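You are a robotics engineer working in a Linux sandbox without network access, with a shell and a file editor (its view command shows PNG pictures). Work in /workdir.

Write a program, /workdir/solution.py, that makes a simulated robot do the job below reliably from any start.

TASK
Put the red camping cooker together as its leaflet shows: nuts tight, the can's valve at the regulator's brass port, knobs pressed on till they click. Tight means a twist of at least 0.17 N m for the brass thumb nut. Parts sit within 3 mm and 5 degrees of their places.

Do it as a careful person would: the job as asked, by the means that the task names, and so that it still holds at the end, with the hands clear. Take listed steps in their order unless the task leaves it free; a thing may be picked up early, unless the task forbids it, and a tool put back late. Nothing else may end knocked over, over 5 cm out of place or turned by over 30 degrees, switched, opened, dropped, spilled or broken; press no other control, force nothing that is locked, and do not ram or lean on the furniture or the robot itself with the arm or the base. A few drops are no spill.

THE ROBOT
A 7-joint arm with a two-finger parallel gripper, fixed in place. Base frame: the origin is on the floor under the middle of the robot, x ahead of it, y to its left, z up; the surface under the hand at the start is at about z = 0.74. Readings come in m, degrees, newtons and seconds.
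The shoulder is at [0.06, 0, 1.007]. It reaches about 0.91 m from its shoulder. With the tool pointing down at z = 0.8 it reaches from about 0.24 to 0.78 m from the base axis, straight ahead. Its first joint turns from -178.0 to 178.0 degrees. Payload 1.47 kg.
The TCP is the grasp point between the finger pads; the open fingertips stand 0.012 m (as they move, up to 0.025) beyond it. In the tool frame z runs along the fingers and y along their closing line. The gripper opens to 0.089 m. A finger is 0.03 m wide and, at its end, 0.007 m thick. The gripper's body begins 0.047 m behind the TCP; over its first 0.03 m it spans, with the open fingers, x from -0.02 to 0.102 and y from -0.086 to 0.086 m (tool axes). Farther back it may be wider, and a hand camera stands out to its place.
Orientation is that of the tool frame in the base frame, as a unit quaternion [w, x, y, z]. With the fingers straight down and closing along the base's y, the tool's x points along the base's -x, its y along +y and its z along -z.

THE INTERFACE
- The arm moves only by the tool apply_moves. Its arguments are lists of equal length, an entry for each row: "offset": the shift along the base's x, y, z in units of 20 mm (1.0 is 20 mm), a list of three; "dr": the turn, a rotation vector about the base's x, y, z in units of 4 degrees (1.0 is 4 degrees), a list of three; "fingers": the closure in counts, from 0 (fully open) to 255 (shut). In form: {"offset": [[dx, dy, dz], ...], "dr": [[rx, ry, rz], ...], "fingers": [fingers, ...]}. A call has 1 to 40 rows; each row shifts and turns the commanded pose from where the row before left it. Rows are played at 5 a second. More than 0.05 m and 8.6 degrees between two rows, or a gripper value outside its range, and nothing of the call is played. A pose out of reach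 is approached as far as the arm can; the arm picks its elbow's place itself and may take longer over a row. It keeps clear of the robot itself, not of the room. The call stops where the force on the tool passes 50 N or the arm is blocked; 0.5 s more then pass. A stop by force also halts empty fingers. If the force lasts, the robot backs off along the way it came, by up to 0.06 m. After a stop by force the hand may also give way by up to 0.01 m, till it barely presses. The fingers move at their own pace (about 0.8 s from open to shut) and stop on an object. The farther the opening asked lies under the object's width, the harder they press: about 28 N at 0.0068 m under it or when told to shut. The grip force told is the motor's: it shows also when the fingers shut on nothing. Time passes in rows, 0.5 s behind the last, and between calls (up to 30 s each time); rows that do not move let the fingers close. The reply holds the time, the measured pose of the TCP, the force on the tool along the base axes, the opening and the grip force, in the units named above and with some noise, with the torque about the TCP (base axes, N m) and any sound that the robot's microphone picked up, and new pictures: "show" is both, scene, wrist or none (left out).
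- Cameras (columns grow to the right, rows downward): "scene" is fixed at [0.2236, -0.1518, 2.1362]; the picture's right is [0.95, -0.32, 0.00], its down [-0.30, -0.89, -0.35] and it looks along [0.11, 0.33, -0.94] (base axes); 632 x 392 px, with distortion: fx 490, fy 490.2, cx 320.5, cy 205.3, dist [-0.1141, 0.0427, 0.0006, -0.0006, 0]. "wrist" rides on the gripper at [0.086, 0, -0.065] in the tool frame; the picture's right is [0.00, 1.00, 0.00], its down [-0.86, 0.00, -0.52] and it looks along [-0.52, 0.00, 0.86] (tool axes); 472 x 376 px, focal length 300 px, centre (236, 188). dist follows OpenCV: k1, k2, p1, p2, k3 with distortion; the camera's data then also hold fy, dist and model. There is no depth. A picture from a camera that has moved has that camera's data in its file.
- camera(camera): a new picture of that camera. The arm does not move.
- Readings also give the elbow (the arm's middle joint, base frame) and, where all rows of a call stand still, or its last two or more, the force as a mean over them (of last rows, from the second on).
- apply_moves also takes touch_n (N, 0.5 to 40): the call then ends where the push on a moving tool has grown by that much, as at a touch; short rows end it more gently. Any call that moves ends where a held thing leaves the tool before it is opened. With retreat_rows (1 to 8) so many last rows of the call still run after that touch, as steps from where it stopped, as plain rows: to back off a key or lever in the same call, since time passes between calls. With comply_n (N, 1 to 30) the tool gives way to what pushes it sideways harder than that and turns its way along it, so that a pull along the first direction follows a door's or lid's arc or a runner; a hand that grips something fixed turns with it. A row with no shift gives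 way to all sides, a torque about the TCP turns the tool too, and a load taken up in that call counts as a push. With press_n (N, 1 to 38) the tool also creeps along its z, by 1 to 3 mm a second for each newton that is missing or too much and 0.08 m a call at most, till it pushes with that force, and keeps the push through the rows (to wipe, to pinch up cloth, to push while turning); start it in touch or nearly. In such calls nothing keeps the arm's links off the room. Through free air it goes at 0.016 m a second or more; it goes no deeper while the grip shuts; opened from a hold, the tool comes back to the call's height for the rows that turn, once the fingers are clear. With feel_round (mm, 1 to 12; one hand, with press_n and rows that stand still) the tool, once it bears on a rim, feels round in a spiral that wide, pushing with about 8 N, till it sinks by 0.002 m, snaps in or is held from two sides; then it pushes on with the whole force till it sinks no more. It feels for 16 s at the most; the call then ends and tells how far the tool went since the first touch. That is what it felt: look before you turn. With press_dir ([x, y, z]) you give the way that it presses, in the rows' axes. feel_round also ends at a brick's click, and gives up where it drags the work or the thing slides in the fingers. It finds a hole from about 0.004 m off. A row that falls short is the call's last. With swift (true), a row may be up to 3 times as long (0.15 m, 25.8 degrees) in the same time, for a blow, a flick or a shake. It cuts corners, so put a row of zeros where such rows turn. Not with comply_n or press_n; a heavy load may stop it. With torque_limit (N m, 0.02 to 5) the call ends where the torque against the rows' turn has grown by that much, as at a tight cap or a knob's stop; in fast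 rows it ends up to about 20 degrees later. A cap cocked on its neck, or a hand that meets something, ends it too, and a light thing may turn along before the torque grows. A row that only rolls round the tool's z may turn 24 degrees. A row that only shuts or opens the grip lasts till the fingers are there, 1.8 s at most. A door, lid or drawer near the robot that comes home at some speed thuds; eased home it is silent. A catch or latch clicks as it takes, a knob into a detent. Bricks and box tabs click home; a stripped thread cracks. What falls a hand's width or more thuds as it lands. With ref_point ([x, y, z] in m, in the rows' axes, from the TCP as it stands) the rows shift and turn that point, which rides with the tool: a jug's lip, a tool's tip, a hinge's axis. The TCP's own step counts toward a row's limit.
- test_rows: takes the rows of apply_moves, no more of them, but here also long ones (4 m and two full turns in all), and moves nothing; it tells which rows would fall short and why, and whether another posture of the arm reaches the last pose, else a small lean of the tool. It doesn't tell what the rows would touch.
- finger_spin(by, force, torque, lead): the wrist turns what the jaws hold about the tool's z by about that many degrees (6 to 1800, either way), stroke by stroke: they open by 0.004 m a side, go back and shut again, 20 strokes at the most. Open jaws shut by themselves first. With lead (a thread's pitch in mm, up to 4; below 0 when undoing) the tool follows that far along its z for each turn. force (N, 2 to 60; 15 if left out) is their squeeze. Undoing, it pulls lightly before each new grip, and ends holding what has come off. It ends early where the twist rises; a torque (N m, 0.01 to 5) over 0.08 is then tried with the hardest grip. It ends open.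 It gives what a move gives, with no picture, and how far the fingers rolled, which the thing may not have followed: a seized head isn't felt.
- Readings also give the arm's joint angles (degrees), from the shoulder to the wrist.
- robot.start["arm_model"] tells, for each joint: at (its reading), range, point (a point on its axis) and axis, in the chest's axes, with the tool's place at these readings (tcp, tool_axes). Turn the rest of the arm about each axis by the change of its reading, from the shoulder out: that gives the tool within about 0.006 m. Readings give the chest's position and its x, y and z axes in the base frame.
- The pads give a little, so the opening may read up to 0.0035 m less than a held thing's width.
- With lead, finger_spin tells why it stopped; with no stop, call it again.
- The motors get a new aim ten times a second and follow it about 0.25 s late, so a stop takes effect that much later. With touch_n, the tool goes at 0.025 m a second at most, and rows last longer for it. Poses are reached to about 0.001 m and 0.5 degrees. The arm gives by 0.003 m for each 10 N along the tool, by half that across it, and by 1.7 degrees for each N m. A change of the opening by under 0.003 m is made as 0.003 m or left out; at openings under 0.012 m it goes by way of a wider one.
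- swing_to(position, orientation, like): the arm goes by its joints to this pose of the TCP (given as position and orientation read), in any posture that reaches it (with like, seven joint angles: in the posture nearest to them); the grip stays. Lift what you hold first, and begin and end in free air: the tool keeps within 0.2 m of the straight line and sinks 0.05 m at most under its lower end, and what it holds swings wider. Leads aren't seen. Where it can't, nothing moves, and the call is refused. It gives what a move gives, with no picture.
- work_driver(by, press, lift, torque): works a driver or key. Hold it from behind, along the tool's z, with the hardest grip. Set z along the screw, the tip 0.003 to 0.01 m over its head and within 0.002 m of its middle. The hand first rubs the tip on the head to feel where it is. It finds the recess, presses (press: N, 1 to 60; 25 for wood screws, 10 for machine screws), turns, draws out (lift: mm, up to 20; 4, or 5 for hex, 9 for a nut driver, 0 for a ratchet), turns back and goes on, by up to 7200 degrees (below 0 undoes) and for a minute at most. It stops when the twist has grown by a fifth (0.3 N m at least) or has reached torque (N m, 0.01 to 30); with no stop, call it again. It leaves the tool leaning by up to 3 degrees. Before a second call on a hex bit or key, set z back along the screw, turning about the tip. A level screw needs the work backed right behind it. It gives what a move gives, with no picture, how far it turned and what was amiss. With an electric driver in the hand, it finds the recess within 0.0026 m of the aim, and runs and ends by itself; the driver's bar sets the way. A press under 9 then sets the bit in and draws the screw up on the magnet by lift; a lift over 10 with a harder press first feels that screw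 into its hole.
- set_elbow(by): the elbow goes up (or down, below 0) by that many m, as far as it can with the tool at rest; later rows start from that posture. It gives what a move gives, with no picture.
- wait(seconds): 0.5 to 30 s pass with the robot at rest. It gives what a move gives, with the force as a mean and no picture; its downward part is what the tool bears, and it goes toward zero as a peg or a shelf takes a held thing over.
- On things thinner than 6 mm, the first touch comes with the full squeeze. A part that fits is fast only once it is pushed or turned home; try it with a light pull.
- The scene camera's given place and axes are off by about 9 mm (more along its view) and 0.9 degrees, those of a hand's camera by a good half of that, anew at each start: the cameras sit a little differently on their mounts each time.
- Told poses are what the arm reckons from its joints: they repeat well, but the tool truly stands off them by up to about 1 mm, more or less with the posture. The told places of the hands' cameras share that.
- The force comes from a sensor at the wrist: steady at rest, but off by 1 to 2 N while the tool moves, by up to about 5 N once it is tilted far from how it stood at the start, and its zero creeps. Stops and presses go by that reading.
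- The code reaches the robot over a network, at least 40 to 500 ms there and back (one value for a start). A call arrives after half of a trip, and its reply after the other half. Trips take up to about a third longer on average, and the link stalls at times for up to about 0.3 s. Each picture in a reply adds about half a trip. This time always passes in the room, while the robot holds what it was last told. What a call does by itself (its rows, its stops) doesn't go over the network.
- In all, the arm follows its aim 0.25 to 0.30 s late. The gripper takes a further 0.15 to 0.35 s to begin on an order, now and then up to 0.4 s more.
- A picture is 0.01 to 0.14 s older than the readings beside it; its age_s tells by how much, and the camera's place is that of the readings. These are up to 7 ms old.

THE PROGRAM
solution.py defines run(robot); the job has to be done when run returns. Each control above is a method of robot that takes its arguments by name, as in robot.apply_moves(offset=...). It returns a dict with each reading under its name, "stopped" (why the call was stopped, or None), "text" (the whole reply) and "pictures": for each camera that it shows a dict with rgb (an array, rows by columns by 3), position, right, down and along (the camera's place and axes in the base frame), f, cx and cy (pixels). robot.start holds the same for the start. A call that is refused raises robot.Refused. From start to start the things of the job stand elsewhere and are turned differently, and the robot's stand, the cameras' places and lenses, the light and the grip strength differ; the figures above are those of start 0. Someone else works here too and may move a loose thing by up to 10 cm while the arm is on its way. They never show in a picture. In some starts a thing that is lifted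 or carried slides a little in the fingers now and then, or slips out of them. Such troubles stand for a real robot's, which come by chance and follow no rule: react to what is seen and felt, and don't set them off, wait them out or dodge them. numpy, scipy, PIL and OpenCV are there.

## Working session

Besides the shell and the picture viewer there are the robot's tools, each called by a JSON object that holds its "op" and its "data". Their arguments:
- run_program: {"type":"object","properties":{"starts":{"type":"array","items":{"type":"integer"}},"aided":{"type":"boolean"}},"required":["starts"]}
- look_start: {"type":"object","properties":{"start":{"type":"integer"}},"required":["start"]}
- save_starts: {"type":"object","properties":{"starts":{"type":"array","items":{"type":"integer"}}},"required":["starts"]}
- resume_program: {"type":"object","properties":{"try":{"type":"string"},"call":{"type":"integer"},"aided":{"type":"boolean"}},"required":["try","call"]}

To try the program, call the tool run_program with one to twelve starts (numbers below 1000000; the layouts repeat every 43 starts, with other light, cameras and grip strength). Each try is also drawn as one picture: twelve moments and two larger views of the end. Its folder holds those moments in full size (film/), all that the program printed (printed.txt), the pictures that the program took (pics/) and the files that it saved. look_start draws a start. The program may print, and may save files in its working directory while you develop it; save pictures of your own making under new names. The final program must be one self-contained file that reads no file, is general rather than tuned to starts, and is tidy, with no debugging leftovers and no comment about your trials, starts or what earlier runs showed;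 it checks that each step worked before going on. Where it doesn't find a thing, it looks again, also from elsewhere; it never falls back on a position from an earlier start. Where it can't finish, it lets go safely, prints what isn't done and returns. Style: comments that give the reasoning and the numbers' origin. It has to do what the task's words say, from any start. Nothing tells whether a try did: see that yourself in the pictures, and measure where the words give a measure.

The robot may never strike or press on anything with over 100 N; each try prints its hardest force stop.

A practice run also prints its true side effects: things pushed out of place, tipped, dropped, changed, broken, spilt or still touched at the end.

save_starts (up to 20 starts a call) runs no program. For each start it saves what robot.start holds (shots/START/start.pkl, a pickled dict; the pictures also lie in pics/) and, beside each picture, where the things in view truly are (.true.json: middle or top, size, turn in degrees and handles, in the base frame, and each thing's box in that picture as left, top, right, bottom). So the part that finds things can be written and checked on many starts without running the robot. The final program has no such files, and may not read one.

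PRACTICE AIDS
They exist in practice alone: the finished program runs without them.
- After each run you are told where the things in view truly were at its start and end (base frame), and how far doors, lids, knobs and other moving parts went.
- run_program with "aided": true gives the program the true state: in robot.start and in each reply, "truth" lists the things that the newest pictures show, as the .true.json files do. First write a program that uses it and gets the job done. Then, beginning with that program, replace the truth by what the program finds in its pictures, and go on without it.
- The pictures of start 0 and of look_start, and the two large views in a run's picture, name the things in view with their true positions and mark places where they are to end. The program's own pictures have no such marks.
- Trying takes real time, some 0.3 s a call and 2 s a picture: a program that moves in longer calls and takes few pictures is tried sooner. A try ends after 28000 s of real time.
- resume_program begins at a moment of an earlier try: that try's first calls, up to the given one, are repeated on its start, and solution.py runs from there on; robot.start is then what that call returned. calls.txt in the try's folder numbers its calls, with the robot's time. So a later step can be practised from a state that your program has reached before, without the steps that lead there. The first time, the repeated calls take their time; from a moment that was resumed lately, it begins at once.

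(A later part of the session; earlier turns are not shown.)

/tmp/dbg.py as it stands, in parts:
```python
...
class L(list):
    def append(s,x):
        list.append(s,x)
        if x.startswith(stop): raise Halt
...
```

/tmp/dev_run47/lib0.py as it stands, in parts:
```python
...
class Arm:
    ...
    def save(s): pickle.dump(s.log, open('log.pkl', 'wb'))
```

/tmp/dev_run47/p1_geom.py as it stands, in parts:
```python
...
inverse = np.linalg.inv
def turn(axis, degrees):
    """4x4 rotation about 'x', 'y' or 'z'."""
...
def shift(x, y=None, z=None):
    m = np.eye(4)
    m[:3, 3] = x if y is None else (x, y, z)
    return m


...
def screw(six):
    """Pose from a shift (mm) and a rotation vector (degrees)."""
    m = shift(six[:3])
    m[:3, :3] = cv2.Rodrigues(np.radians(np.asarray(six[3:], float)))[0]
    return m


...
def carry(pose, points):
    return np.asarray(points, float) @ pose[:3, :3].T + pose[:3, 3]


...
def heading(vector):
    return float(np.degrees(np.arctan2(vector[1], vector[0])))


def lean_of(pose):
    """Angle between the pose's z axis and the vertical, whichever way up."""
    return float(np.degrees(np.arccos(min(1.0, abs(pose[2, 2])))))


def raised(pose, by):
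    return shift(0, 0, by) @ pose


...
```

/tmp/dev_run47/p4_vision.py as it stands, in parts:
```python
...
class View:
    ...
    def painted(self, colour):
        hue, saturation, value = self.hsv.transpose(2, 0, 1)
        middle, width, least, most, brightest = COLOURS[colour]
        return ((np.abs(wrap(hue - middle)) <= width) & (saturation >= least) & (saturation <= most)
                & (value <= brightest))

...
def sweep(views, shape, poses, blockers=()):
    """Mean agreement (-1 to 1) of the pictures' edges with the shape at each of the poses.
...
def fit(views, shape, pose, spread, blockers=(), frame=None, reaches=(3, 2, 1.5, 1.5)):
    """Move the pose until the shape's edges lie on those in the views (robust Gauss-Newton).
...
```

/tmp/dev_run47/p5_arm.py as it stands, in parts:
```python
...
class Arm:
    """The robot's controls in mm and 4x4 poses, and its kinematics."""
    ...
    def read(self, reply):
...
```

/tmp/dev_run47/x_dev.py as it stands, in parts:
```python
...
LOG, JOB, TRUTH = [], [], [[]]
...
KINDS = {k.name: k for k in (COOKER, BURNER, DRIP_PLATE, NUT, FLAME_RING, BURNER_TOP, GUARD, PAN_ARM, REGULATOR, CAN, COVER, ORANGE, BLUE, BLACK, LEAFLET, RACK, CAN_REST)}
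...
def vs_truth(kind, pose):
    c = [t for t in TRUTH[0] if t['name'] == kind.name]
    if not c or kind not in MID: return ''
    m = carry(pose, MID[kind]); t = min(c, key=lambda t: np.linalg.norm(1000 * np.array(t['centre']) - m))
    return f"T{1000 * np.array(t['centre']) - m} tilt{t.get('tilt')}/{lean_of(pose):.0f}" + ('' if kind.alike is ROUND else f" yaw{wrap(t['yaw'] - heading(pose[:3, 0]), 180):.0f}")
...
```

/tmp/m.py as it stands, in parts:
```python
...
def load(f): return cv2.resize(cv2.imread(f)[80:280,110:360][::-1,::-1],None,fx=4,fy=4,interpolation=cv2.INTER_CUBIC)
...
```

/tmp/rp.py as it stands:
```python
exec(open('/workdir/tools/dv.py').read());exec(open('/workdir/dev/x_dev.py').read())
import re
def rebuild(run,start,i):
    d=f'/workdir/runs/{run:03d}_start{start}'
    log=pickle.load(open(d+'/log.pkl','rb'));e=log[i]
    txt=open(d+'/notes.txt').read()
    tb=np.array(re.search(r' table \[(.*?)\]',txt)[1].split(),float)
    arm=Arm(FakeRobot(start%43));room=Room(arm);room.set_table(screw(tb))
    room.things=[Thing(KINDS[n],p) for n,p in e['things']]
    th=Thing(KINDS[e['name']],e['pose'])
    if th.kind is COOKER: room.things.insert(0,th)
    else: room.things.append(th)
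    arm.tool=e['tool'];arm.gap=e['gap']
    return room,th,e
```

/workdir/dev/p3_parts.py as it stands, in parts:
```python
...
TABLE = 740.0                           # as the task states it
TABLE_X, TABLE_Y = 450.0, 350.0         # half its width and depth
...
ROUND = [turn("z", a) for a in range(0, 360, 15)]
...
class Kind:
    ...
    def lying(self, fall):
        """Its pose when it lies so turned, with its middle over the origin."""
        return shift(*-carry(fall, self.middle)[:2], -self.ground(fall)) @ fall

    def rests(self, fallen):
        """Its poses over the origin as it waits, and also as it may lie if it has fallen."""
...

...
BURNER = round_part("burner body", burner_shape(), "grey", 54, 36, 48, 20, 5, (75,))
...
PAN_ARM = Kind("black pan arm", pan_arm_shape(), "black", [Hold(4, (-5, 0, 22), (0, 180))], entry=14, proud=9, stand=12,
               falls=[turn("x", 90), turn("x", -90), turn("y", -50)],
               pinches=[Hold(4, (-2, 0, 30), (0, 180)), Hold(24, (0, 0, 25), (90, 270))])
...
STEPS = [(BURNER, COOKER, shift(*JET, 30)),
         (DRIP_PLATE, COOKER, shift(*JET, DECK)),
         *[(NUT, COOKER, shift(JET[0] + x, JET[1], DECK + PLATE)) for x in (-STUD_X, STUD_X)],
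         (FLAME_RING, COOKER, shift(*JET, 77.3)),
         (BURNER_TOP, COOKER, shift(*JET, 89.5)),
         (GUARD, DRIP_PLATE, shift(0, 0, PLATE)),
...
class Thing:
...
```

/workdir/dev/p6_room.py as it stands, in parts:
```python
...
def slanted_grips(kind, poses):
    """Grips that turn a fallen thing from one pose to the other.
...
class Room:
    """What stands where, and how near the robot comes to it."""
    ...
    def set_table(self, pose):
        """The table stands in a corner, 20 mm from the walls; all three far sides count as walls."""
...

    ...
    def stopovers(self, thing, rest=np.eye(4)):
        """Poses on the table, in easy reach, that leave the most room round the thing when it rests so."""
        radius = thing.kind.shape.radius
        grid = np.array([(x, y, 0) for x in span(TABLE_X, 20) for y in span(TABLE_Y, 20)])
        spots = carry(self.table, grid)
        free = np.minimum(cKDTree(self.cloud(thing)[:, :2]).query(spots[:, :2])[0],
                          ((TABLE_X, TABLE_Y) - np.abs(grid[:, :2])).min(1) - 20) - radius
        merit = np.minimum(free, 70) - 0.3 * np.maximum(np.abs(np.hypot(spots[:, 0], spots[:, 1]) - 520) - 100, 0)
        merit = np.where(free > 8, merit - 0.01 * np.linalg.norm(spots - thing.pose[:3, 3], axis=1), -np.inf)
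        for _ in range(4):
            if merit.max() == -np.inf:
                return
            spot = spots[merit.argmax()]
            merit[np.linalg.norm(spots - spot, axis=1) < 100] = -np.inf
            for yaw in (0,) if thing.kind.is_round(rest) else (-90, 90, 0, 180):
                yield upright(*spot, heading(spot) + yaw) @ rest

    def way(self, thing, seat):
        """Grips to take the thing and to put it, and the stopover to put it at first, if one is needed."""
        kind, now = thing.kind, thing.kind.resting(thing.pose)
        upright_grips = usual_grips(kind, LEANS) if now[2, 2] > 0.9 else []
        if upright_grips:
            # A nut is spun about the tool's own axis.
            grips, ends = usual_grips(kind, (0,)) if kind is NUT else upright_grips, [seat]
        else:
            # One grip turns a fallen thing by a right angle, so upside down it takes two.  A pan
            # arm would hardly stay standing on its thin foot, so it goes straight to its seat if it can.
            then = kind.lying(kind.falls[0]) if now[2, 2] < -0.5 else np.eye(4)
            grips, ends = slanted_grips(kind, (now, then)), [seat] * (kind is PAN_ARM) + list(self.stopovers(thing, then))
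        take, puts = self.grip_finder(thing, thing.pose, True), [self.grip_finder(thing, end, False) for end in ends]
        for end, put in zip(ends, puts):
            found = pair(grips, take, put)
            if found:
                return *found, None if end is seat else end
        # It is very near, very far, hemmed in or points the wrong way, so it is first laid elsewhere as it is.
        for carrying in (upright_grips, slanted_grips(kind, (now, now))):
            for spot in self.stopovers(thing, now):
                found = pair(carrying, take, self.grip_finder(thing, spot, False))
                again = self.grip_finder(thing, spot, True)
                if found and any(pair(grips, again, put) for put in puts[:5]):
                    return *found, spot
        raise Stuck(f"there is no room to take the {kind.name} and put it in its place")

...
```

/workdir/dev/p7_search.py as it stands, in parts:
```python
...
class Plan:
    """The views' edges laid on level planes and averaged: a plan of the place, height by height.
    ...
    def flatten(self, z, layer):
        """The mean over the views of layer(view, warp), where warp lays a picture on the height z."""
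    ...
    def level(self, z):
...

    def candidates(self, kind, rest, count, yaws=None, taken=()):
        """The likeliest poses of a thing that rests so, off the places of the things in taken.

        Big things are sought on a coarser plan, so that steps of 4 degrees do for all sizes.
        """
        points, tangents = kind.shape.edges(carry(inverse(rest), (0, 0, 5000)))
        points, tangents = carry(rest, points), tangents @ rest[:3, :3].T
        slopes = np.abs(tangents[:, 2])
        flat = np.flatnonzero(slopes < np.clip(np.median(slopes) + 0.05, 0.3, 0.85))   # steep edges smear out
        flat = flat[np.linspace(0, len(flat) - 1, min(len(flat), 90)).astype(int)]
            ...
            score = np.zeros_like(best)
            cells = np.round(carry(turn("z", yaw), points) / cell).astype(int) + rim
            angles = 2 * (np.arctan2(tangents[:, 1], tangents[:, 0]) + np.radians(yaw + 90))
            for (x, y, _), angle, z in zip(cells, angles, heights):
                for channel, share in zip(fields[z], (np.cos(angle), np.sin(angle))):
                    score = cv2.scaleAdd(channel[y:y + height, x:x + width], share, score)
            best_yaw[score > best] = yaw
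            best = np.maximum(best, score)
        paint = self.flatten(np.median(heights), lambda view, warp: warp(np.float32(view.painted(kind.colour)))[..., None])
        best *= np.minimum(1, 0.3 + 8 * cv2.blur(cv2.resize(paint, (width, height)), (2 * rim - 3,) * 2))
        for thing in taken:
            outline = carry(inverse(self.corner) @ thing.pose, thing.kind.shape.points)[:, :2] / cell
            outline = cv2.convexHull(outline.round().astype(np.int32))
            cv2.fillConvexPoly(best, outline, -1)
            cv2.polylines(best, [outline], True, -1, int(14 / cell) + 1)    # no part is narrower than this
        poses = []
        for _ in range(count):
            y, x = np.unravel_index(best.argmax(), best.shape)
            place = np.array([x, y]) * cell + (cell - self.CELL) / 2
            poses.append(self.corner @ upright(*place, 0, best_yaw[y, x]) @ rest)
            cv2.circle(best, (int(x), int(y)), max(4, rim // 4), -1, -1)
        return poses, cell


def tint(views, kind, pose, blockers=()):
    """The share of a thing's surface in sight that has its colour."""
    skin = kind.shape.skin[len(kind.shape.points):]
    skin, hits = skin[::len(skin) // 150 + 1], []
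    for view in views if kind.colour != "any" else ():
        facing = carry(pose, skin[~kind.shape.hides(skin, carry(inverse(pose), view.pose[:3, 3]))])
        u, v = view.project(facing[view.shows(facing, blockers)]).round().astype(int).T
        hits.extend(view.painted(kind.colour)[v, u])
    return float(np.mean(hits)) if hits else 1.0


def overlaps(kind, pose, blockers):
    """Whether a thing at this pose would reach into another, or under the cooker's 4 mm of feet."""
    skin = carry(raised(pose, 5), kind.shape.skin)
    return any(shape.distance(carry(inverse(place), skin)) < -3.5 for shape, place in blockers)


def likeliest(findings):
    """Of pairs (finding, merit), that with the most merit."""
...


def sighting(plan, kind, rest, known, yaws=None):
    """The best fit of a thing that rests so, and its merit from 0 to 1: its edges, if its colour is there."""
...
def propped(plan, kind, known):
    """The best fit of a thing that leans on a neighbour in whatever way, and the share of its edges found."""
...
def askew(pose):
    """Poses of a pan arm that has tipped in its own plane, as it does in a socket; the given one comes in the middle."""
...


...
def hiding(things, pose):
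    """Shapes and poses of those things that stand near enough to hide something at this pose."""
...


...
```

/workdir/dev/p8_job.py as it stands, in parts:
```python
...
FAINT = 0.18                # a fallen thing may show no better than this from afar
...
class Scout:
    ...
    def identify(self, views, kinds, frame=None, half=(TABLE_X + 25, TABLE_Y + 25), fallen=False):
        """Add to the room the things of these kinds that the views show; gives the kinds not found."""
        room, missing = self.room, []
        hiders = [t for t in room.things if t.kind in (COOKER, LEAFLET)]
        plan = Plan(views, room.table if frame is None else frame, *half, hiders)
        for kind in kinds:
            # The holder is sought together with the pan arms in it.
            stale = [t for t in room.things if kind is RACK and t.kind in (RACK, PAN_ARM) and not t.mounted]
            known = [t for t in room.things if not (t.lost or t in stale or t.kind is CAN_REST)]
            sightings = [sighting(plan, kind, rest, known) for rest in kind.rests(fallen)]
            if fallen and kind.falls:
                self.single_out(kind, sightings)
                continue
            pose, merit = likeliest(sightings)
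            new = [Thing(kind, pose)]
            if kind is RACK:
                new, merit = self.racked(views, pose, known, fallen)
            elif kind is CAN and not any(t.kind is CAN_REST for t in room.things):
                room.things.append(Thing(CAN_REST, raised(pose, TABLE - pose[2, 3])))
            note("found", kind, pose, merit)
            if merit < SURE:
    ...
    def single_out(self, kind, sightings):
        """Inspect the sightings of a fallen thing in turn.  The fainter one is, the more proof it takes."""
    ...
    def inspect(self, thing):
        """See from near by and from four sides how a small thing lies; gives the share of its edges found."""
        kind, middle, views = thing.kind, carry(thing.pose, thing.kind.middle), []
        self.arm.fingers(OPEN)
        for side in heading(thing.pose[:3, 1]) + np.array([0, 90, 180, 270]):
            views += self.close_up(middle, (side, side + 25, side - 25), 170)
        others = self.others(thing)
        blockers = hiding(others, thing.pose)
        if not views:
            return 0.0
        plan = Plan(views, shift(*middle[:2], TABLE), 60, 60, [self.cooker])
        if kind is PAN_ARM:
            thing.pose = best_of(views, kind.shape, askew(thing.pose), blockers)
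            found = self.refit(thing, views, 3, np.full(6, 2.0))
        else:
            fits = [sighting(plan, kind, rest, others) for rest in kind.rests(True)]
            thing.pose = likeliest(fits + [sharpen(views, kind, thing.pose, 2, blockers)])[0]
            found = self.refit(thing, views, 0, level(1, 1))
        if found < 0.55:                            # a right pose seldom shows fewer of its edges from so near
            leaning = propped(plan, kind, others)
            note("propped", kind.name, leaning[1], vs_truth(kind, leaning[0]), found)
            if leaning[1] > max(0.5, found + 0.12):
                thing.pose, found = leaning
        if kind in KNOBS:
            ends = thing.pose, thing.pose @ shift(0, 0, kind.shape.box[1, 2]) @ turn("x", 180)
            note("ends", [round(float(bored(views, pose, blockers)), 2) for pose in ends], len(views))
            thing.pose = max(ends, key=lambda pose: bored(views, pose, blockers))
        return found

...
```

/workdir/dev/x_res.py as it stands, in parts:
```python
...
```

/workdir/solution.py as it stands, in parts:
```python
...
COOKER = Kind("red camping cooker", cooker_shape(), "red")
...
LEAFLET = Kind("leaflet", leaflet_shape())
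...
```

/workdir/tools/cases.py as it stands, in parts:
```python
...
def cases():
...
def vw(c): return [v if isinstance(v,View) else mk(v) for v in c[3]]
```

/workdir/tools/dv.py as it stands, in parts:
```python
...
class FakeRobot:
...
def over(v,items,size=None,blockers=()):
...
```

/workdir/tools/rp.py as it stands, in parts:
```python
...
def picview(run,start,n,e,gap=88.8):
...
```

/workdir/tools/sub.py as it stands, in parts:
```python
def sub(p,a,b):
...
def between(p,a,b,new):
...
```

```bash
cd /workdir; cat tools/sub.py; cat > /tmp/e.py <<'EOF'
exec(open('/workdir/tools/sub.py').read())
sub('p6_room.py','merit = np.minimum(free, 70) - 0.3 * np.maximum(','merit = np.minimum(free, 70) - 0.6 * np.maximum(')
sub('p6_room.py','''        for carrying in (upright_grips, slanted_grips(kind, (now, now))):
            for spot in self.stopovers(thing, now):
''','''        spots = [spot for spot in self.stopovers(thing, now) if np.linalg.norm((spot - thing.pose)[:2, 3]) > 50]
        for carrying in (upright_grips, slanted_grips(kind, (now, now))):
            for spot in spots:
''')
EOF
python3 /tmp/e.py
cat > /tmp/t2.py <<'EOF'
exec(open('/workdir/tools/rp.py').read())
log=pickle.load(open('/workdir/runs/052_start111/log.pkl','rb'))
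tb=np.array(re.findall(r' table \[(.*?)\]',open('/workdir/runs/050_start111/notes.txt').read())[-1].split(),float)
rng=np.random.default_rng(0)
for i in (8,15):
    e=log[i];arm=Arm(FakeRobot(111));room=Room(arm);room.set_table(screw(tb))
    th=Thing(BURNER,e['before']);room.things=[Thing(KINDS[n],p) for n,p in e['things']]+[th]
    for k in range(5):
        t0=time.time()
        a,b,spot=room.way(th,room.things[0].pose@STEPS[0][2])
        print(i,k,th.pose[:3,3],'->',None if spot is None else (spot[:3,3],round(heading(spot[:3,2])),round(lean_of(spot))),round(a.cost,1),round(b.cost,1),round(time.time()-t0,1),flush=True)
        if spot is None: break
        th.pose=shift(spot[:3,3]+[*rng.normal(0,4,2),0])@turn('z',rng.normal(0,6))@shift(-spot[:3,3])@spot
EOF
time python3 /tmp/t2.py
```

```text
def sub(p,a,b):
    p='/workdir/dev/'+p;s=open(p).read();assert s.count(a)==1,(p,a,s.count(a));open(p,'w').write(s.replace(a,b))
def between(p,a,b,new):
    "replace from a up to (not including) b"
    p='/workdir/dev/'+p;s=open(p).read();assert s.count(a)==1,(p,a,s.count(a));i=s.index(a);j=s.index(b,i+1) if b else len(s);open(p,'w').write(s[:i]+new+s[j:])
8 0 [393.4 612.  754.5] -> (array([329.7, 535.4, 755.5]), -34, 75) 0.6 0.5 7.8
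8 1 [330.2 534.8 755.5] -> (array([351.4, 520.7, 740. ]), 0, 0) 13.0 5.3 5.0
8 2 [351.8 518.5 740. ] -> None 0.3 0.4 0.2
15 0 [387.9 653.  754.6] -> (array([329.7, 535.4, 755.5]), -34, 75) 1.3 0.4 13.9
15 1 [334.9 539.1 755.5] -> (array([351.4, 520.7, 740. ]), 0, 0) 2.4 5.3 5.4
15 2 [346.4 518.2 740. ] -> None 0.3 0.4 0.1
real	0m32.882s
user	0m32.351s
sys	0m0.728s
```

```bash
cd /workdir; ls runs/053*/; cut -c1-220 runs/053_start100/notes.txt | head -40; cat runs/053_start100/calls.txt | grep -n camera | head -40; ls runs/053_start100/pics | head -50 | tr '\n' ' '; cat /tmp/t3.py
```

```text
calls.txt
film
film.png
log.pkl
notes.txt
pics
printed.txt
solution.py
  t=1310 racked [36.4 60.1 52.9 35.6]
  t=1310 racked [31.9 54.5 92.6 79.9]
  found pan arm holder [575.5  98.8 740. ] m=0.86 
  [0] t=1338 refit black pan arm d=[-0.7  0.6  0.   0.5  1.  -0.1] f=0.72 gap=88.3 T[ 0.7  0.1 -0.3] tilt0/1 yaw1
  [1] t=1362 refit black pan arm d=[-1.   0.9 -0.1  0.2  0.7  0.3] f=0.69 gap=88.3 T[ 1.  -0.6 -0.1] tilt0/1 yaw1
  found black pan arm [476.7 -63.9 742. ] m=0.43 T[106.5 154.4  32. ] tilt0/90 yaw0
  [2] t=1391 refit black pan arm d=[-3.2  3.2  0.8 -1.8 -0.2  0.2] f=0.20 gap=88.3 T[109.8 151.2  31.9] tilt0/89 yaw0
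  t=1391 propped black pan arm 0.29 T[ 39.4 154.2 -14.2] tilt51/10 yaw3 0.20
  found black pan arm [396.   64.3 742. ] m=0.39 T[112.5 115.2   9. ] tilt51/90 yaw-88
  [3] t=1441 refit black pan arm d=[ 0.3 -0.3 -0.3 -1.3 -0.1 -0.7] f=0.22 gap=88.3 T[111.2 125.4   8.7] tilt51/89 yaw-87
  t=1441 propped black pan arm 0.00 T[128.  115.2 -11. ] tilt51/0 yaw-43 0.22
  found black pan arm [637.1 170.5 740. ] m=0.13 T[-30.8 -14.4  12. ] tilt0/0 yaw-4
  found black pan arm [668.9 156.  749.2] m=0.12 T[-29.9 -26.7  22.5] tilt0/50 yaw-6
  found black pan arm [592.1 175.5 752. ] m=0.12 T[ 14.6 -18.9  -0. ] tilt0/0 yaw-2
  t=1503 racked [43.4 55.6 60.4 59.8]
  t=1503 racked [42.1 62.4 56.5 48.2]
  found pan arm holder [574.9 100.7 740. ] m=0.59 
  [4] t=1532 refit black pan arm d=[ 0.6  1.3 -0.2  0.6  0.6  0.5] f=0.22 gap=88.3 T[30.3 26.9 -5.7] tilt0/49 yaw4
  t=1532 propped black pan arm 0.59 T[-6.3  5.  -1.5] tilt51/40 yaw1 0.22
  [5] t=1577 refit black pan arm d=[-0.8 -2.  -0.7 -1.7 -0.7  0.4] f=0.60 gap=88.3 T[ 1.  -0.2 -0.8] tilt0/2 yaw1
  [6] t=1600 refit black pan arm d=[-0.8 -1.5 -1.1 -1.6 -0.6  0.6] f=0.55 gap=88.3 T[ 1.  -0.7 -0.5] tilt0/3 yaw2
  t=1600 propped black pan arm 0.54 T[ 2.   1.4 -0.4] tilt0/6 yaw2 0.55
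  t=1600 way black pan arm 40 0 0.82 1.49 False
  [7] t=1641 refit black pan arm d=[-1.3 -0.7 -0.3 -0.   0.   0.7] f=0.60 gap=17.3 T[-5.3  5.4 -1.1] tilt51/40 yaw-0
  [8] t=1647 refit black pan arm d=[ 0.3 -0.1 -0.  -0.   0.   0.1] f=0.60 gap=17.3 T[-5.6  5.5 -1.1] tilt51/40 yaw-0
  [9] t=1647 refit black pan arm d=[-0.1  0.1 -0.2 -0.   0.  -0.1] f=0.60 gap=17.3 T[-5.4  5.4 -0.9] tilt51/40 yaw-0
  [10] t=1649 held black pan arm d=[ 0.2  0.2 -0.  -0.1  0.   0.1] f=0.00 gap=4.0 T[-5.6  5.2  0.1] tilt51/40 yaw-1
  [11] t=1659 held black pan arm d=[ 0.  0.  0. -0.  0. -0.] f=0.00 gap=4.0 T[-0.6  5.4 -4.9] tilt90/0 yaw39
  [12] t=1659 refit red camping cooker d=[-0.2  0.2  0.1  0.   0.   0. ] f=0.84 gap=4.0 T[ 0.2  1.2 -0.5] tilt0/0 yaw0
  [13] t=1661 held black pan arm d=[ 0.  0.  0. -0. -0.  0.] f=0.00 gap=4.0 T[ 0.2  5.  -4.9] tilt90/0 yaw39
  [14] t=1661 refit red camping cooker d=[ 0.1  0.   0.2  0.  -0.   0. ] f=0.85 gap=4.0 T[ 0.2  1.2 -0.7] tilt0/0 yaw0
  t=1666 lowered [-0.1 -0.9 10.1] [ 0.   1.  -0.2] stopped in row 10: the force on the tool changed by as much 
  t=1668 pushed [-0.3  0.3 10. ] [-3.3 -2.5  8.1] None
  t=1684 felt [-3.  -3.8  9.9] [ 0.5 -0.1  6.8] None
  [15] t=1688 held black pan arm d=[ 0.  0.  0. -0. -0.  0.] f=0.00 gap=4.0 T[ 0.1  5.5 -5.4] tilt90/1 yaw89
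  [16] t=1688 refit red camping cooker d=[-0.2  0.  -0.1  0.  -0.   0. ] f=0.89 gap=4.0 T[ 0.3  1.1 -0.6] tilt0/0 yaw0
  [17] t=1691 held black pan arm d=[ 0.  0.  0.  0. -0. -0.] f=0.00 gap=4.0 T[-0.1  5.6 -5.2] tilt90/0 yaw-21
  [18] t=1691 refit red camping cooker d=[-0.1  0.   0.2  0.  -0.   0. ] f=0.82 gap=4.0 T[ 0.4  1.1 -0.8] tilt0/0 yaw0
  t=1695 lowered [-0.2  0.5  9.9] [ 0.3  0.9 -0.2] stopped in row 11: the force on the tool changed by as much 
  t=1697 pushed [0.1 0.7 9.9] [-2.2 -1.9  7.9] None
4:4 7.9 s camera
7:7 15.2 s camera
10:10 19.7 s camera
13:13 22.7 s camera
16:16 26.9 s camera
19:19 31.2 s camera
22:22 34.2 s camera
25:25 39.7 s camera
28:28 42.6 s camera
31:31 45.3 s camera
34:34 49.6 s camera
37:37 52.5 s camera
40:40 56.9 s camera
43:43 65.2 s camera
46:46 72.9 s camera
49:49 105.6 s camera
52:52 109.0 s camera
55:55 112.6 s camera
58:58 116.6 s camera
61:61 119.6 s camera
64:64 124.3 s camera
67:67 128.0 s camera
70:70 131.1 s camera
73:73 134.5 s camera
76:76 137.7 s camera
81:81 149.1 s camera
85:85 154.9 s camera
87:87 157.7 s camera
93:93 166.7 s camera
95:95 168.8 s camera
100:100 179.9 s camera
103:103 184.3 s camera
108:108 193.1 s camera
112:112 199.0 s camera
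114:114 201.2 s camera
119:119 209.6 s camera
121:121 211.9 s camera
126:126 221.9 s camera
129:129 226.2 s camera
134:134 234.0 s camera
1005_wrist.json 1005_wrist.png 1007_wrist.json 1007_wrist.png 1018_wrist.json 1018_wrist.png 1020_wrist.json 1020_wrist.png 1031_wrist.json 1031_wrist.png 1035_wrist.json 1035_wrist.png 1039_wrist.json 1039_wrist.png 1041_wrist.json 1041_wrist.png 1049_wrist.json 1049_wrist.png 1051_wrist.json 1051_wrist.png 1059_wrist.json 1059_wrist.png 1061_wrist.json 1061_wrist.png 1070_wrist.json 1070_wrist.png 1072_wrist.json 1072_wrist.png 1084_wrist.json 1084_wrist.png 1086_wrist.json 1086_wrist.png 1096_wrist.json 1096_wrist.png 1100_wrist.json 1100_wrist.png 1104_wrist.json 1104_wrist.png 1106_wrist.json 1106_wrist.png 1113_wrist.json 1113_wrist.png 1115_wrist.json 1115_wrist.png 1123_wrist.json 1123_wrist.png 1125_wrist.json 1125_wrist.png 1135_wrist.json 1135_wrist.png exec(open('/workdir/tools/cases.py').read())
def strays(views,area,table,kind,known):
    plan=Plan(views,area[0],*area[1],known)
    plan.masks=[cv2.erode(m,np.ones((7,7))) for m in plan.masks]
    maps=[]
    for z in (4,12,20):
        edges=np.linalg.norm(plan.level(z),axis=2)
        paint=plan.flatten(z,lambda view,warp: warp(np.float32(view.painted(kind.colour)))[...,None])[...,0]
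        maps.append(cv2.GaussianBlur(edges,(0,0),8)*np.minimum(1,0.1+8*cv2.GaussianBlur(paint,(0,0),8)))
    m=np.max(maps,0)
    yy,xx=np.mgrid[:m.shape[0],:m.shape[1]];P=carry(plan.corner,np.dstack([xx*1.5,yy*1.5,0*xx]))
    m[(np.abs(carry(inverse(table),P)[...,:2])>(TABLE_X-22,TABLE_Y-22)).any(2)]=0
    out=[]
    for _ in range(4):
        y,x=np.unravel_index(m.argmax(),m.shape);out.append((P[y,x],m[y,x]));cv2.circle(m,(int(x),int(y)),30,0,-1)
    return out
C=[c for c in cases() if c[6]['centre'][2]<0.778 and not (c[1] is PAN_ARM and c[6]['centre'][2]>0.76)]
R=[]
for c in C[int(sys.argv[1])::2]:
    tag,kind,things,_,area,table,tr=c; views=vw(c)
    S=strays(views,area,table,kind,[t for t in things if not t.lost])
    err=[np.linalg.norm(p[:2]-1000*np.array(tr['centre'][:2])) for p,m in S]
    rank=next((i for i,e in enumerate(err) if e<35),9);R.append(rank)
    if rank or kind is PAN_ARM or tag.startswith('50'): print(tag,kind.name,'tilt',tr.get('tilt'),rank,[(round(e),round(float(m),3)) for e,(_,m) in zip(err,S)],flush=True)
print(np.bincount(R))
```

```bash
cd /workdir; awk '$3=="s" && $2>1330 && $2<1535 && /camera/' runs/053_start100/calls.txt | tr '\n' ';'; cat > /tmp/e.py <<'EOF'
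exec(open('/workdir/tools/sub.py').read())
sub('p7_search.py','''    def candidates(self, kind, rest, count, yaws=None, taken=()):
''','''    def paint(self, z, colour):
        return self.flatten(z, lambda view, warp: warp(np.float32(view.painted(colour)))[..., None])[..., 0]

    def candidates(self, kind, rest, count, yaws=None, taken=()):
''')
sub('p7_search.py','''        paint = self.flatten(np.median(heights), lambda view, warp: warp(np.float32(view.painted(kind.colour)))[..., None])
        best *= np.minimum(1, 0.3 + 8 * cv2.blur(cv2.resize(paint, (width, height)), (2 * rim - 3,) * 2))
''','''        paint = cv2.resize(self.paint(np.median(heights), kind.colour), (width, height))
        best *= np.minimum(1, 0.3 + 8 * cv2.blur(paint, (2 * rim - 3,) * 2))
''')
sub('p7_search.py','''        return poses, cell


def tint(''','''        return poses, cell

    def strays(self, colour, table, count):
        """The spots on the table with the most edges and the most of this colour, whatever their shape."""
        blur = partial(cv2.GaussianBlur, ksize=(0, 0), sigmaX=12 / self.CELL)
        merit = np.max([blur(np.linalg.norm(self.level(z), axis=2)) * np.minimum(1, 0.1 + 8 * blur(self.paint(z, colour)))
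                        for z in (4, 12, 20)], axis=0)
        y, x = self.CELL * np.indices(merit.shape)
        spots = carry(self.corner, np.dstack([x, y, 0 * x]))
        merit[(np.abs(carry(inverse(table), spots)[..., :2]) > (TABLE_X - 22, TABLE_Y - 22)).any(2)] = 0
        for _ in range(count):
            spot = spots.reshape(-1, 3)[merit.argmax()]
            merit[np.linalg.norm(spots - spot, axis=2) < 45] = 0
            yield spot


def tint(''')
EOF
python3 /tmp/e.py
cat > /tmp/t3.py <<'EOF'
exec(open('/workdir/tools/cases.py').read())
C=[c for c in cases() if c[6]['centre'][2]<0.778 and not (c[1] is PAN_ARM and c[6]['centre'][2]>0.76)]
R={}
for c in C[int(sys.argv[1])::2]:
    tag,kind,things,_,area,table,tr=c; views=vw(c)
    for er in (1,5,9,15):
        plan=Plan(views,area[0],*area[1],[t for t in things if not t.lost]);plan.masks=[cv2.erode(m,np.ones((er,er))) for m in plan.masks]
        err=[np.linalg.norm(p[:2]-1000*np.array(tr['centre'][:2])) for p in plan.strays(kind.colour,table,4)]
        rank=next((i for i,e in enumerate(err) if e<35),9);R.setdefault((kind.colour,er),[]).append(rank)
        if kind is PAN_ARM: print(tag,er,np.round(err))
for k in sorted(R): print(k,R[k])
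EOF
(python3 /tmp/t3.py 0 > /tmp/o0 &  python3 /tmp/t3.py 1 > /tmp/o1; wait); cat /tmp/o0 /tmp/o1
```

```text
584 1334.0 s camera;587 1338.5 s camera;591 1345.0 s camera;594 1349.3 s camera;597 1357.3 s camera;600 1361.7 s camera;605 1371.8 s camera;610 1378.2 s camera;615 1384.5 s camera;620 1390.8 s camera;626 1419.7 s camera;631 1426.1 s camera;636 1435.5 s camera;641 1441.4 s camera;647 1468.2 s camera;650 1472.1 s camera;653 1475.6 s camera;656 1480.3 s camera;659 1483.3 s camera;662 1487.9 s camera;665 1492.4 s camera;668 1495.4 s camera;671 1500.1 s camera;674 1503.3 s camera;678 1515.2 s camera;681 1519.6 s camera;684 1527.5 s camera;687 1531.9 s camera;50_100 1 [  8. 234. 147.  84.]
50_100 5 [  5. 228. 149.  82.]
50_100 9 [  5. 228. 152.  81.]
50_100 15 [233. 155.   5.  79.]
('black', 1) [0, 0, 0, 0, 3, 2, 2, 2, 2, 0, 0, 3, 2, 2, 2, 2, 3, 0, 0, 0, 0, 0, 0, 1, 0, 0, 0, 3, 0, 2, 0, 0, 1, 2, 1, 2]
('black', 5) [0, 0, 0, 0, 2, 2, 2, 1, 2, 0, 0, 2, 2, 2, 2, 2, 3, 0, 0, 0, 0, 0, 0, 1, 0, 0, 0, 2, 0, 2, 0, 0, 1, 2, 1, 2]
('black', 9) [0, 0, 0, 0, 2, 2, 2, 1, 1, 0, 0, 2, 2, 2, 2, 2, 3, 0, 0, 0, 0, 0, 0, 1, 0, 0, 0, 2, 0, 2, 0, 0, 1, 2, 1, 2]
('black', 15) [2, 0, 0, 3, 2, 2, 2, 1, 1, 0, 0, 2, 2, 2, 2, 2, 2, 0, 0, 0, 0, 0, 0, 1, 0, 0, 0, 1, 0, 1, 0, 0, 2, 3, 0, 2]
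('brass', 1) [0, 0, 0, 0, 0, 0, 0, 0, 0, 0, 0, 0, 0, 0, 0, 0, 0, 0, 0, 0, 0, 0, 0, 0, 0, 0, 0, 0, 0, 0, 0, 0, 0, 1, 0, 0, 0, 0, 0, 0]
('brass', 5) [0, 0, 0, 0, 0, 0, 0, 0, 0, 0, 0, 0, 0, 0, 0, 0, 0, 0, 0, 0, 0, 0, 0, 0, 0, 0, 0, 0, 0, 0, 0, 0, 0, 1, 0, 0, 0, 0, 0, 0]
('brass', 9) [0, 0, 0, 0, 0, 0, 0, 0, 0, 0, 0, 0, 0, 0, 0, 0, 0, 0, 0, 0, 0, 0, 0, 0, 0, 0, 0, 0, 0, 0, 0, 0, 0, 1, 0, 0, 0, 0, 0, 0]
('brass', 15) [0, 0, 0, 0, 0, 0, 0, 0, 0, 0, 0, 0, 0, 0, 0, 0, 0, 0, 0, 0, 0, 0, 0, 0, 0, 0, 0, 0, 0, 0, 0, 0, 0, 0, 0, 0, 0, 0, 0, 0]
('grey', 1) [1, 0, 0, 0, 9, 3, 0, 9, 9, 2, 0, 9, 0, 0, 0, 9, 0, 0, 0, 9, 9, 3, 9, 2, 0, 9]
('grey', 5) [1, 0, 0, 0, 3, 3, 0, 2, 9, 2, 0, 9, 0, 0, 0, 9, 0, 1, 0, 9, 9, 3, 9, 2, 0, 9]
('grey', 9) [1, 0, 0, 0, 3, 3, 0, 2, 9, 2, 0, 9, 0, 0, 0, 9, 0, 1, 0, 9, 9, 3, 9, 2, 0, 9]
('grey', 15) [1, 0, 0, 0, 3, 3, 0, 1, 9, 2, 0, 9, 0, 0, 0, 9, 0, 1, 0, 9, 9, 3, 9, 2, 0, 9]
('orange', 1) [0]
('orange', 5) [0]
('orange', 9) [0]
('orange', 15) [0]
('black', 1) [0, 2, 9, 3, 3, 3, 3, 3, 1, 0, 0, 3, 2, 2, 2, 2, 2, 0, 0, 0, 0, 1, 0, 0, 0, 0, 1, 9, 2, 2, 0, 1, 0, 0, 1, 2, 0]
('black', 5) [0, 1, 9, 3, 3, 3, 3, 3, 1, 0, 0, 3, 2, 2, 2, 2, 2, 0, 0, 0, 0, 1, 0, 0, 0, 0, 1, 2, 2, 2, 0, 1, 0, 0, 1, 2, 0]
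('black', 9) [0, 1, 9, 2, 3, 3, 3, 3, 1, 0, 0, 3, 2, 2, 2, 2, 2, 0, 0, 0, 0, 1, 0, 0, 0, 0, 1, 2, 2, 1, 0, 1, 0, 0, 2, 2, 0]
('black', 15) [0, 1, 9, 2, 2, 3, 3, 3, 1, 0, 0, 3, 2, 2, 2, 2, 2, 0, 0, 0, 0, 0, 0, 0, 0, 0, 1, 2, 1, 1, 0, 1, 0, 0, 1, 0, 0]
('brass', 1) [0, 0, 0, 0, 0, 0, 0, 0, 0, 0, 0, 0, 0, 0, 0, 0, 0, 0, 0, 0, 0, 0, 0, 0, 0, 0, 0, 0, 0, 0, 0, 0, 0, 0, 0, 0, 0, 0, 0, 0, 0, 0]
('brass', 5) [0, 0, 0, 0, 0, 0, 0, 1, 0, 0, 0, 0, 0, 0, 0, 0, 0, 0, 0, 0, 0, 0, 0, 0, 0, 0, 0, 0, 0, 0, 0, 0, 0, 0, 0, 0, 0, 0, 0, 0, 0, 0]
('brass', 9) [0, 0, 0, 0, 0, 0, 0, 1, 0, 0, 0, 0, 0, 0, 0, 0, 0, 0, 0, 0, 0, 0, 0, 0, 0, 0, 0, 0, 0, 0, 0, 0, 0, 0, 0, 0, 0, 0, 0, 0, 0, 0]
('brass', 15) [0, 0, 0, 0, 0, 0, 0, 1, 0, 0, 0, 0, 0, 0, 0, 0, 0, 0, 0, 0, 0, 0, 0, 0, 0, 0, 0, 0, 0, 0, 0, 0, 0, 0, 0, 0, 0, 0, 0, 0, 0, 0]
('grey', 1) [3, 9, 3, 9, 9, 9, 9, 0, 9, 9, 9, 9, 0, 0, 9, 3, 9, 0, 9, 0, 9, 0, 9]
('grey', 5) [3, 9, 3, 9, 3, 9, 9, 0, 9, 1, 9, 9, 0, 0, 9, 3, 9, 0, 9, 0, 9, 0, 9]
('grey', 9) [3, 9, 3, 9, 2, 9, 9, 0, 9, 0, 9, 9, 0, 0, 9, 3, 9, 0, 9, 0, 9, 0, 9]
('grey', 15) [3, 9, 3, 9, 2, 9, 3, 0, 9, 0, 3, 9, 0, 0, 9, 9, 9, 0, 9, 0, 9, 0, 9]
('orange', 1) [0]
('orange', 5) [0]
('orange', 9) [0]
('orange', 15) [0]
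```

```bash
cd /workdir; cat > /tmp/e.py <<'EOF'
exec(open('/workdir/tools/sub.py').read())
between('p7_search.py','def propped(plan, kind, known):','def askew(pose):','''def propped(plan, kind, known):
    """The best fit of a thing that lies, or leans on a neighbour in whatever way, and the share of its edges found."""
    views, blockers, poses = plan.views, hiding(known, plan.frame), []

    def fitted(pose):
        for reaches in ((8, 6, 4), (4, 3, 2, 1.5, 1.5)):
            pose, found = fit(views, kind.shape, pose, np.full(6, 5.0), blockers, shift(carry(pose, kind.middle)), reaches)
        return pose, found * (tint(views, kind, pose, blockers) > 0.1 and not overlaps(kind, pose, blockers))

    spins = (0,) if kind.alike is ROUND else range(0, 360, 20)
    for lean, spin, z in itertools.product(range(10, 180, 16), spins, {0, kind.stand}):
        rest = raised(kind.lying(turn("y", lean) @ turn("z", spin)), z)
        poses += plan.candidates(kind, rest, 2, range(0, 360, 10))[0]
    poses = [pose for pose in poses if not overlaps(kind, pose, blockers)]
    poses = sorted(poses, key=lambda pose: -sweep(views, kind.shape, [pose], blockers)[0])[:12]
    best = likeliest(map(fitted, poses + [sighting(plan, kind, rest, known)[0] for rest in kind.rests(True)]))
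    if kind is PAN_ARM:                         # its long outer edges also fit with nose and foot swapped
        corner = shift(12, 0, 44)
        best = likeliest([best, fitted(best[0] @ corner @ turn("y", -90) @ turn("x", 180) @ inverse(corner))])
    return best


''')
EOF
python3 /tmp/e.py
cat > /tmp/t4.py <<'EOF'
exec(open('/workdir/tools/rp.py').read())
log=pickle.load(open('/workdir/runs/053_start100/log.pkl','rb'));e=log[4]
views=[picview(53,100,n,e) for n in (678,681,684,687)]
known=[Thing(KINDS[n],p) for n,p in e['things']]
TRUTH[0]=e['truth']
mid=carry(e['before'],PAN_ARM.middle)
true=np.array([513,153,751.])
print([ (t.kind.name,t.pose[:3,3]) for t in known if t.kind is PAN_ARM])
known=[t for t in known if t.kind is not PAN_ARM or t.pose[2,3]>800 or True]
for c in (mid,true):
    plan=Plan(views,shift(*c[:2],TABLE),60,60,[known[0]])
    for rest in PAN_ARM.rests(True):
        p,m=sighting(plan,PAN_ARM,rest,known);print('  ',round(m,2),vs_truth(PAN_ARM,p))
    t0=time.time();p,f=propped(plan,PAN_ARM,known);print(f,vs_truth(PAN_ARM,p),time.time()-t0)
Image.fromarray(np.hstack([over(v,[(PAN_ARM.shape,p)],380) for v in views])).save('/workdir/v/a.png')
EOF
python3 /tmp/t4.py
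```

```text
Traceback (most recent call last):
  File "/tmp/t4.py", line 3, in <module>
    views=[picview(53,100,n,e) for n in (678,681,684,687)]
           ~~~~~~~^^^^^^^^^^^^
  File "<string>", line 19, in picview
FileNotFoundError: [Errno 2] No such file or directory: '/workdir/runs/053_start100/pics/678_wrist.json'
```

```bash
cd /workdir; ls runs/053_start100/pics | grep wrist.png | sed 's/_wrist.png//' | sort -n | awk '$1>600 && $1<830' | tr '\n' ' '; echo;  ls runs/053_start100/pics | grep wrist.png | sed 's/_wrist.png//' | sort -n | head -5; awk '/camera/ && $2>1290' runs/053_start100/calls.txt | head -12
```

```text
616 621 626 631 634 637 640 644 647 650 653 658 663 668 674 680 685 690 695 702 705 708 711 714 717 720 723 726 729 733 736 739 742 747 750 753 756 760 763 766 769 773 778 782 784 790 792 800 802 811 813 825 827 
616
621
626
631
634
564 1292.7 s camera
569 1300.7 s camera
574 1310.3 s camera
578 1321.8 s camera
581 1326.2 s camera
584 1334.0 s camera
587 1338.5 s camera
591 1345.0 s camera
594 1349.3 s camera
597 1357.3 s camera
600 1361.7 s camera
605 1371.8 s camera
```

```bash
cd /workdir; sed -i 's/(678,681,684,687)/(733,736,739,742)/' /tmp/t4.py; python3 /tmp/t4.py
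```

```text
[('black pan arm', array([599.2, 421.3, 819.4])), ('black pan arm', array([600.2, 105.9, 752. ])), ('black pan arm', array([630.1, 134.9, 752. ]))]
   0.3 T[-13.9  12.  -11. ] tilt51/0 yaw1
   0.2 T[ 20.1 -21.3   0. ] tilt0/0 yaw1
   0.27 T[-10.6  17.8   9. ] tilt51/90 yaw-84
   0.23 T[ 6.  26.1  9. ] tilt51/90 yaw2
   0.33 T[-4.6  2.8 -0.5] tilt51/50 yaw0
0.8623435722411832 T[-0.4 -1.  -0. ] tilt51/50 yaw1 22.482257604599
   0.32 T[-16.7  14.9 -11. ] tilt51/0 yaw2
   0.11 T[-12.2 -15.  -23. ] tilt51/0 yaw0
   0.29 T[-11.1  17.6   9. ] tilt51/90 yaw-86
   0.24 T[ 3.9 20.7  9. ] tilt51/90 yaw3
   0.8 T[-0.5 -0.8 -0.5] tilt51/50 yaw1
0.8592677345537757 T[-0.4 -1.  -0. ] tilt51/50 yaw1 25.22461247444153Traceback (most recent call last):
  File "/tmp/t4.py", line 15, in <module>
    Image.fromarray(np.hstack([over(v,[(PAN_ARM.shape,p)],380) for v in views])).save('/workdir/v/a.png')
                    ~~~~~~~~~^^^^^^^^^^^^^^^^^^^^^^^^^^^^^^^^^^^^^^^^^^^^^^^^^^
    return _nx.concatenate(arrs, 1, dtype=dtype, casting=casting)
           ~~~~~~~~~~~~~~~^^^^^^^^^^^^^^^^^^^^^^^^^^^^^^^^^^^^^^^
ValueError: all the input array dimensions except for the concatenation axis must match exactly, but along dimension 0, the array at index 0 has size 379 and the array at index 1 has size 380
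```

View /workdir/v/a.png

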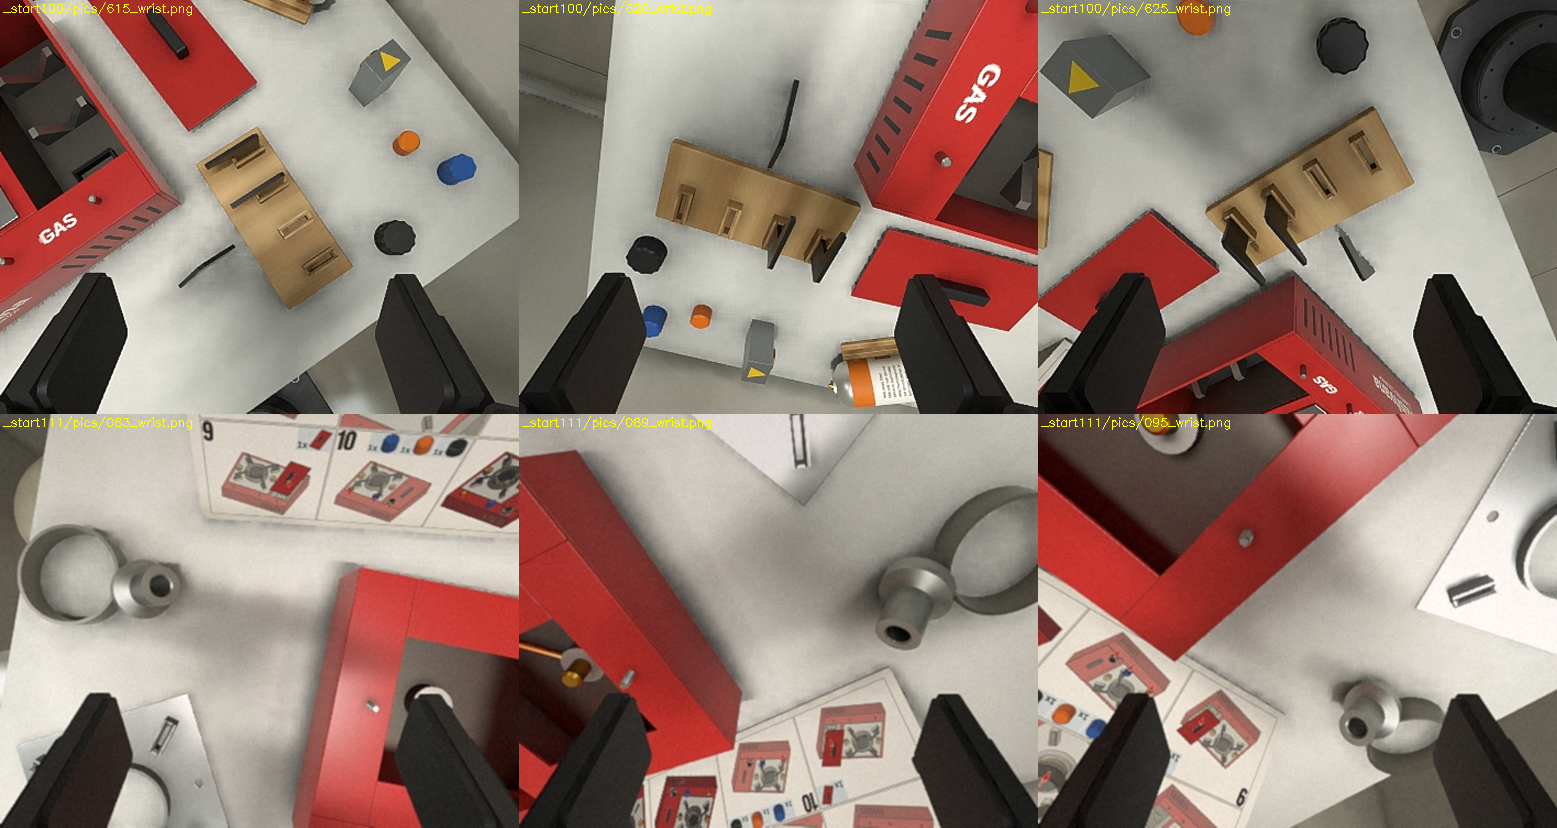

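```bash
cd /workdir; cat > /tmp/e.py <<'EOF'
exec(open('/workdir/tools/sub.py').read())
sub('p8_job.py','''        hiders = [t for t in room.things if t.kind in (COOKER, LEAFLET)]
        plan = Plan(views, room.table if frame is None else frame, *half, hiders)
''','''        lay_out = partial(Plan, views, room.table if frame is None else frame, *half)
        plan = lay_out([t for t in room.things if t.kind in (COOKER, LEAFLET)])
''')
sub('p8_job.py','''                self.single_out(kind, sightings)
''','''                spots = lay_out([t for t in room.things if not t.lost]).strays(kind.colour, room.table, 3)
                self.single_out(kind, sightings + [(shift(spot) @ kind.lying(kind.falls[0]), FAINT) for spot in spots])
''')
sub('p8_job.py','''        if found < 0.55:                            # a right pose seldom shows fewer of its edges from so near
''','''        if found < 0.65:                            # a wrong pose may show nearly as many of its edges
''')
EOF
python3 /tmp/e.py; ./build.sh dev/x_res.py; grep -n "def single_out" -A18 solution.py
```

```text
1592:    def single_out(self, kind, sightings):
1593-        """Inspect the sightings of a fallen thing in turn.  The fainter one is, the more proof it takes."""
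1594-        lost, spots = [t for t in self.room.things if t.kind is kind and t.lost], []
1595-        for pose, merit in sorted(sightings, key=lambda s: -s[1]):
1596-            spot = carry(pose, kind.middle)
1597-            note("found", kind, pose, merit)
1598-            if merit < FAINT or any(np.linalg.norm(spot - other) < 30 for other in spots):
1599-                continue
1600-            if not lost:
1601-                lost = [Thing(kind, pose, lost=True)]
1602-                self.room.things += lost
1603-            spots.append(spot)
1604-            lost[0].pose = pose
1605-            if self.inspect(lost[0]) > (0.48 if kind is PAN_ARM else 0.8 - np.clip(merit, 0.25, SURE)):
1606-                lost[0].lost = False
1607-                return
1608-
1609-    def racked(self, views, pose, known, fallen):
1610-        """The holder, which may point either way, with the pan arms still in it; and their merit."""
```

{"op": "resume_program", "data": {"try": "050_start100", "call": 556, "aided": true}}

```text
start 100: the program ran to its end; ended at 1517 s after 122 calls; force stops 0; side effects: none; picture: runs/054_start100/film.png
truly, at the start (base frame, m): red camping cooker middle [0.54, 0.377, 0.784], turned -42.0 degrees; burner body middle [0.471, 0.599, 0.767], turned -178.0 degrees; brass flame ring middle [0.302, 0.307, 0.749], turned -46.0 degrees; black burner top middle [0.356, 0.217, 0.748], turned -6.0 degrees; steel drip plate middle [0.216, 0.472, 0.748], turned 70.0 degrees; wind guard ring middle [0.369, 0.691, 0.754], turned 147.0 degrees; black pan arm middle [0.526, 0.062, 0.774], turned -46.0 degrees; black pan arm middle [0.556, 0.091, 0.774], turned -46.0 degrees; black pan arm middle [0.586, 0.12, 0.774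], turned -46.0 degrees; black pan arm middle [0.617, 0.149, 0.774], turned -46.0 degrees; gas regulator middle [0.731, 0.026, 0.767], turned -41.0 degrees; slim butane can middle [0.835, 0.142, 0.771], turned -13.0 degrees; red bay cover middle [0.74, 0.245, 0.753], turned -41.0 degrees; brass thumb nut middle [0.513, 0.172, 0.751], turned 42.0 degrees; brass thumb nut middle [0.425, 0.146, 0.751], turned 29.0 degrees; black gas knob middle [0.575, -0.021, 0.75], turned -57.0 degrees
truly, at the end (base frame, m): red camping cooker middle [0.54, 0.377, 0.784], turned -43.0 degrees; burner body middle [0.519, 0.42, 0.797], turned 149.0 degrees; brass flame ring middle [0.52, 0.42, 0.826], turned -157.0 degrees; black burner top middle [0.521, 0.42, 0.837], turned -49.0 degrees; steel drip plate middle [0.519, 0.419, 0.824], turned -42.0 degrees; wind guard ring middle [0.52, 0.42, 0.833], turned 149.0 degrees; black pan arm middle [0.585, 0.422, 0.841], turned 2.0 degrees; black pan arm middle [0.513, 0.153, 0.751], turned -43.0 degrees; black pan arm middle [0.517, 0.484, 0.841], turned 92.0 degrees; black pan arm middle [0.454, 0.416, 0.841], turned -178.0 degrees; gas regulator middle [0.731, 0.026, 0.767], turned -41.0 degrees; slim butane can middle [0.835, 0.142, 0.771], turned -13.0 degrees; red bay cover middle [0.74, 0.245, 0.753], turned -41.0 degrees; brass thumb nut middle [0.573, 0.37, 0.83], turned 164.0 degrees; brass thumb nut middle [0.465, 0.469, 0.83], turned 50.0 degrees; black gas knob middle [0.575, -0.021, 0.75], turned -57.0 degrees
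done
```

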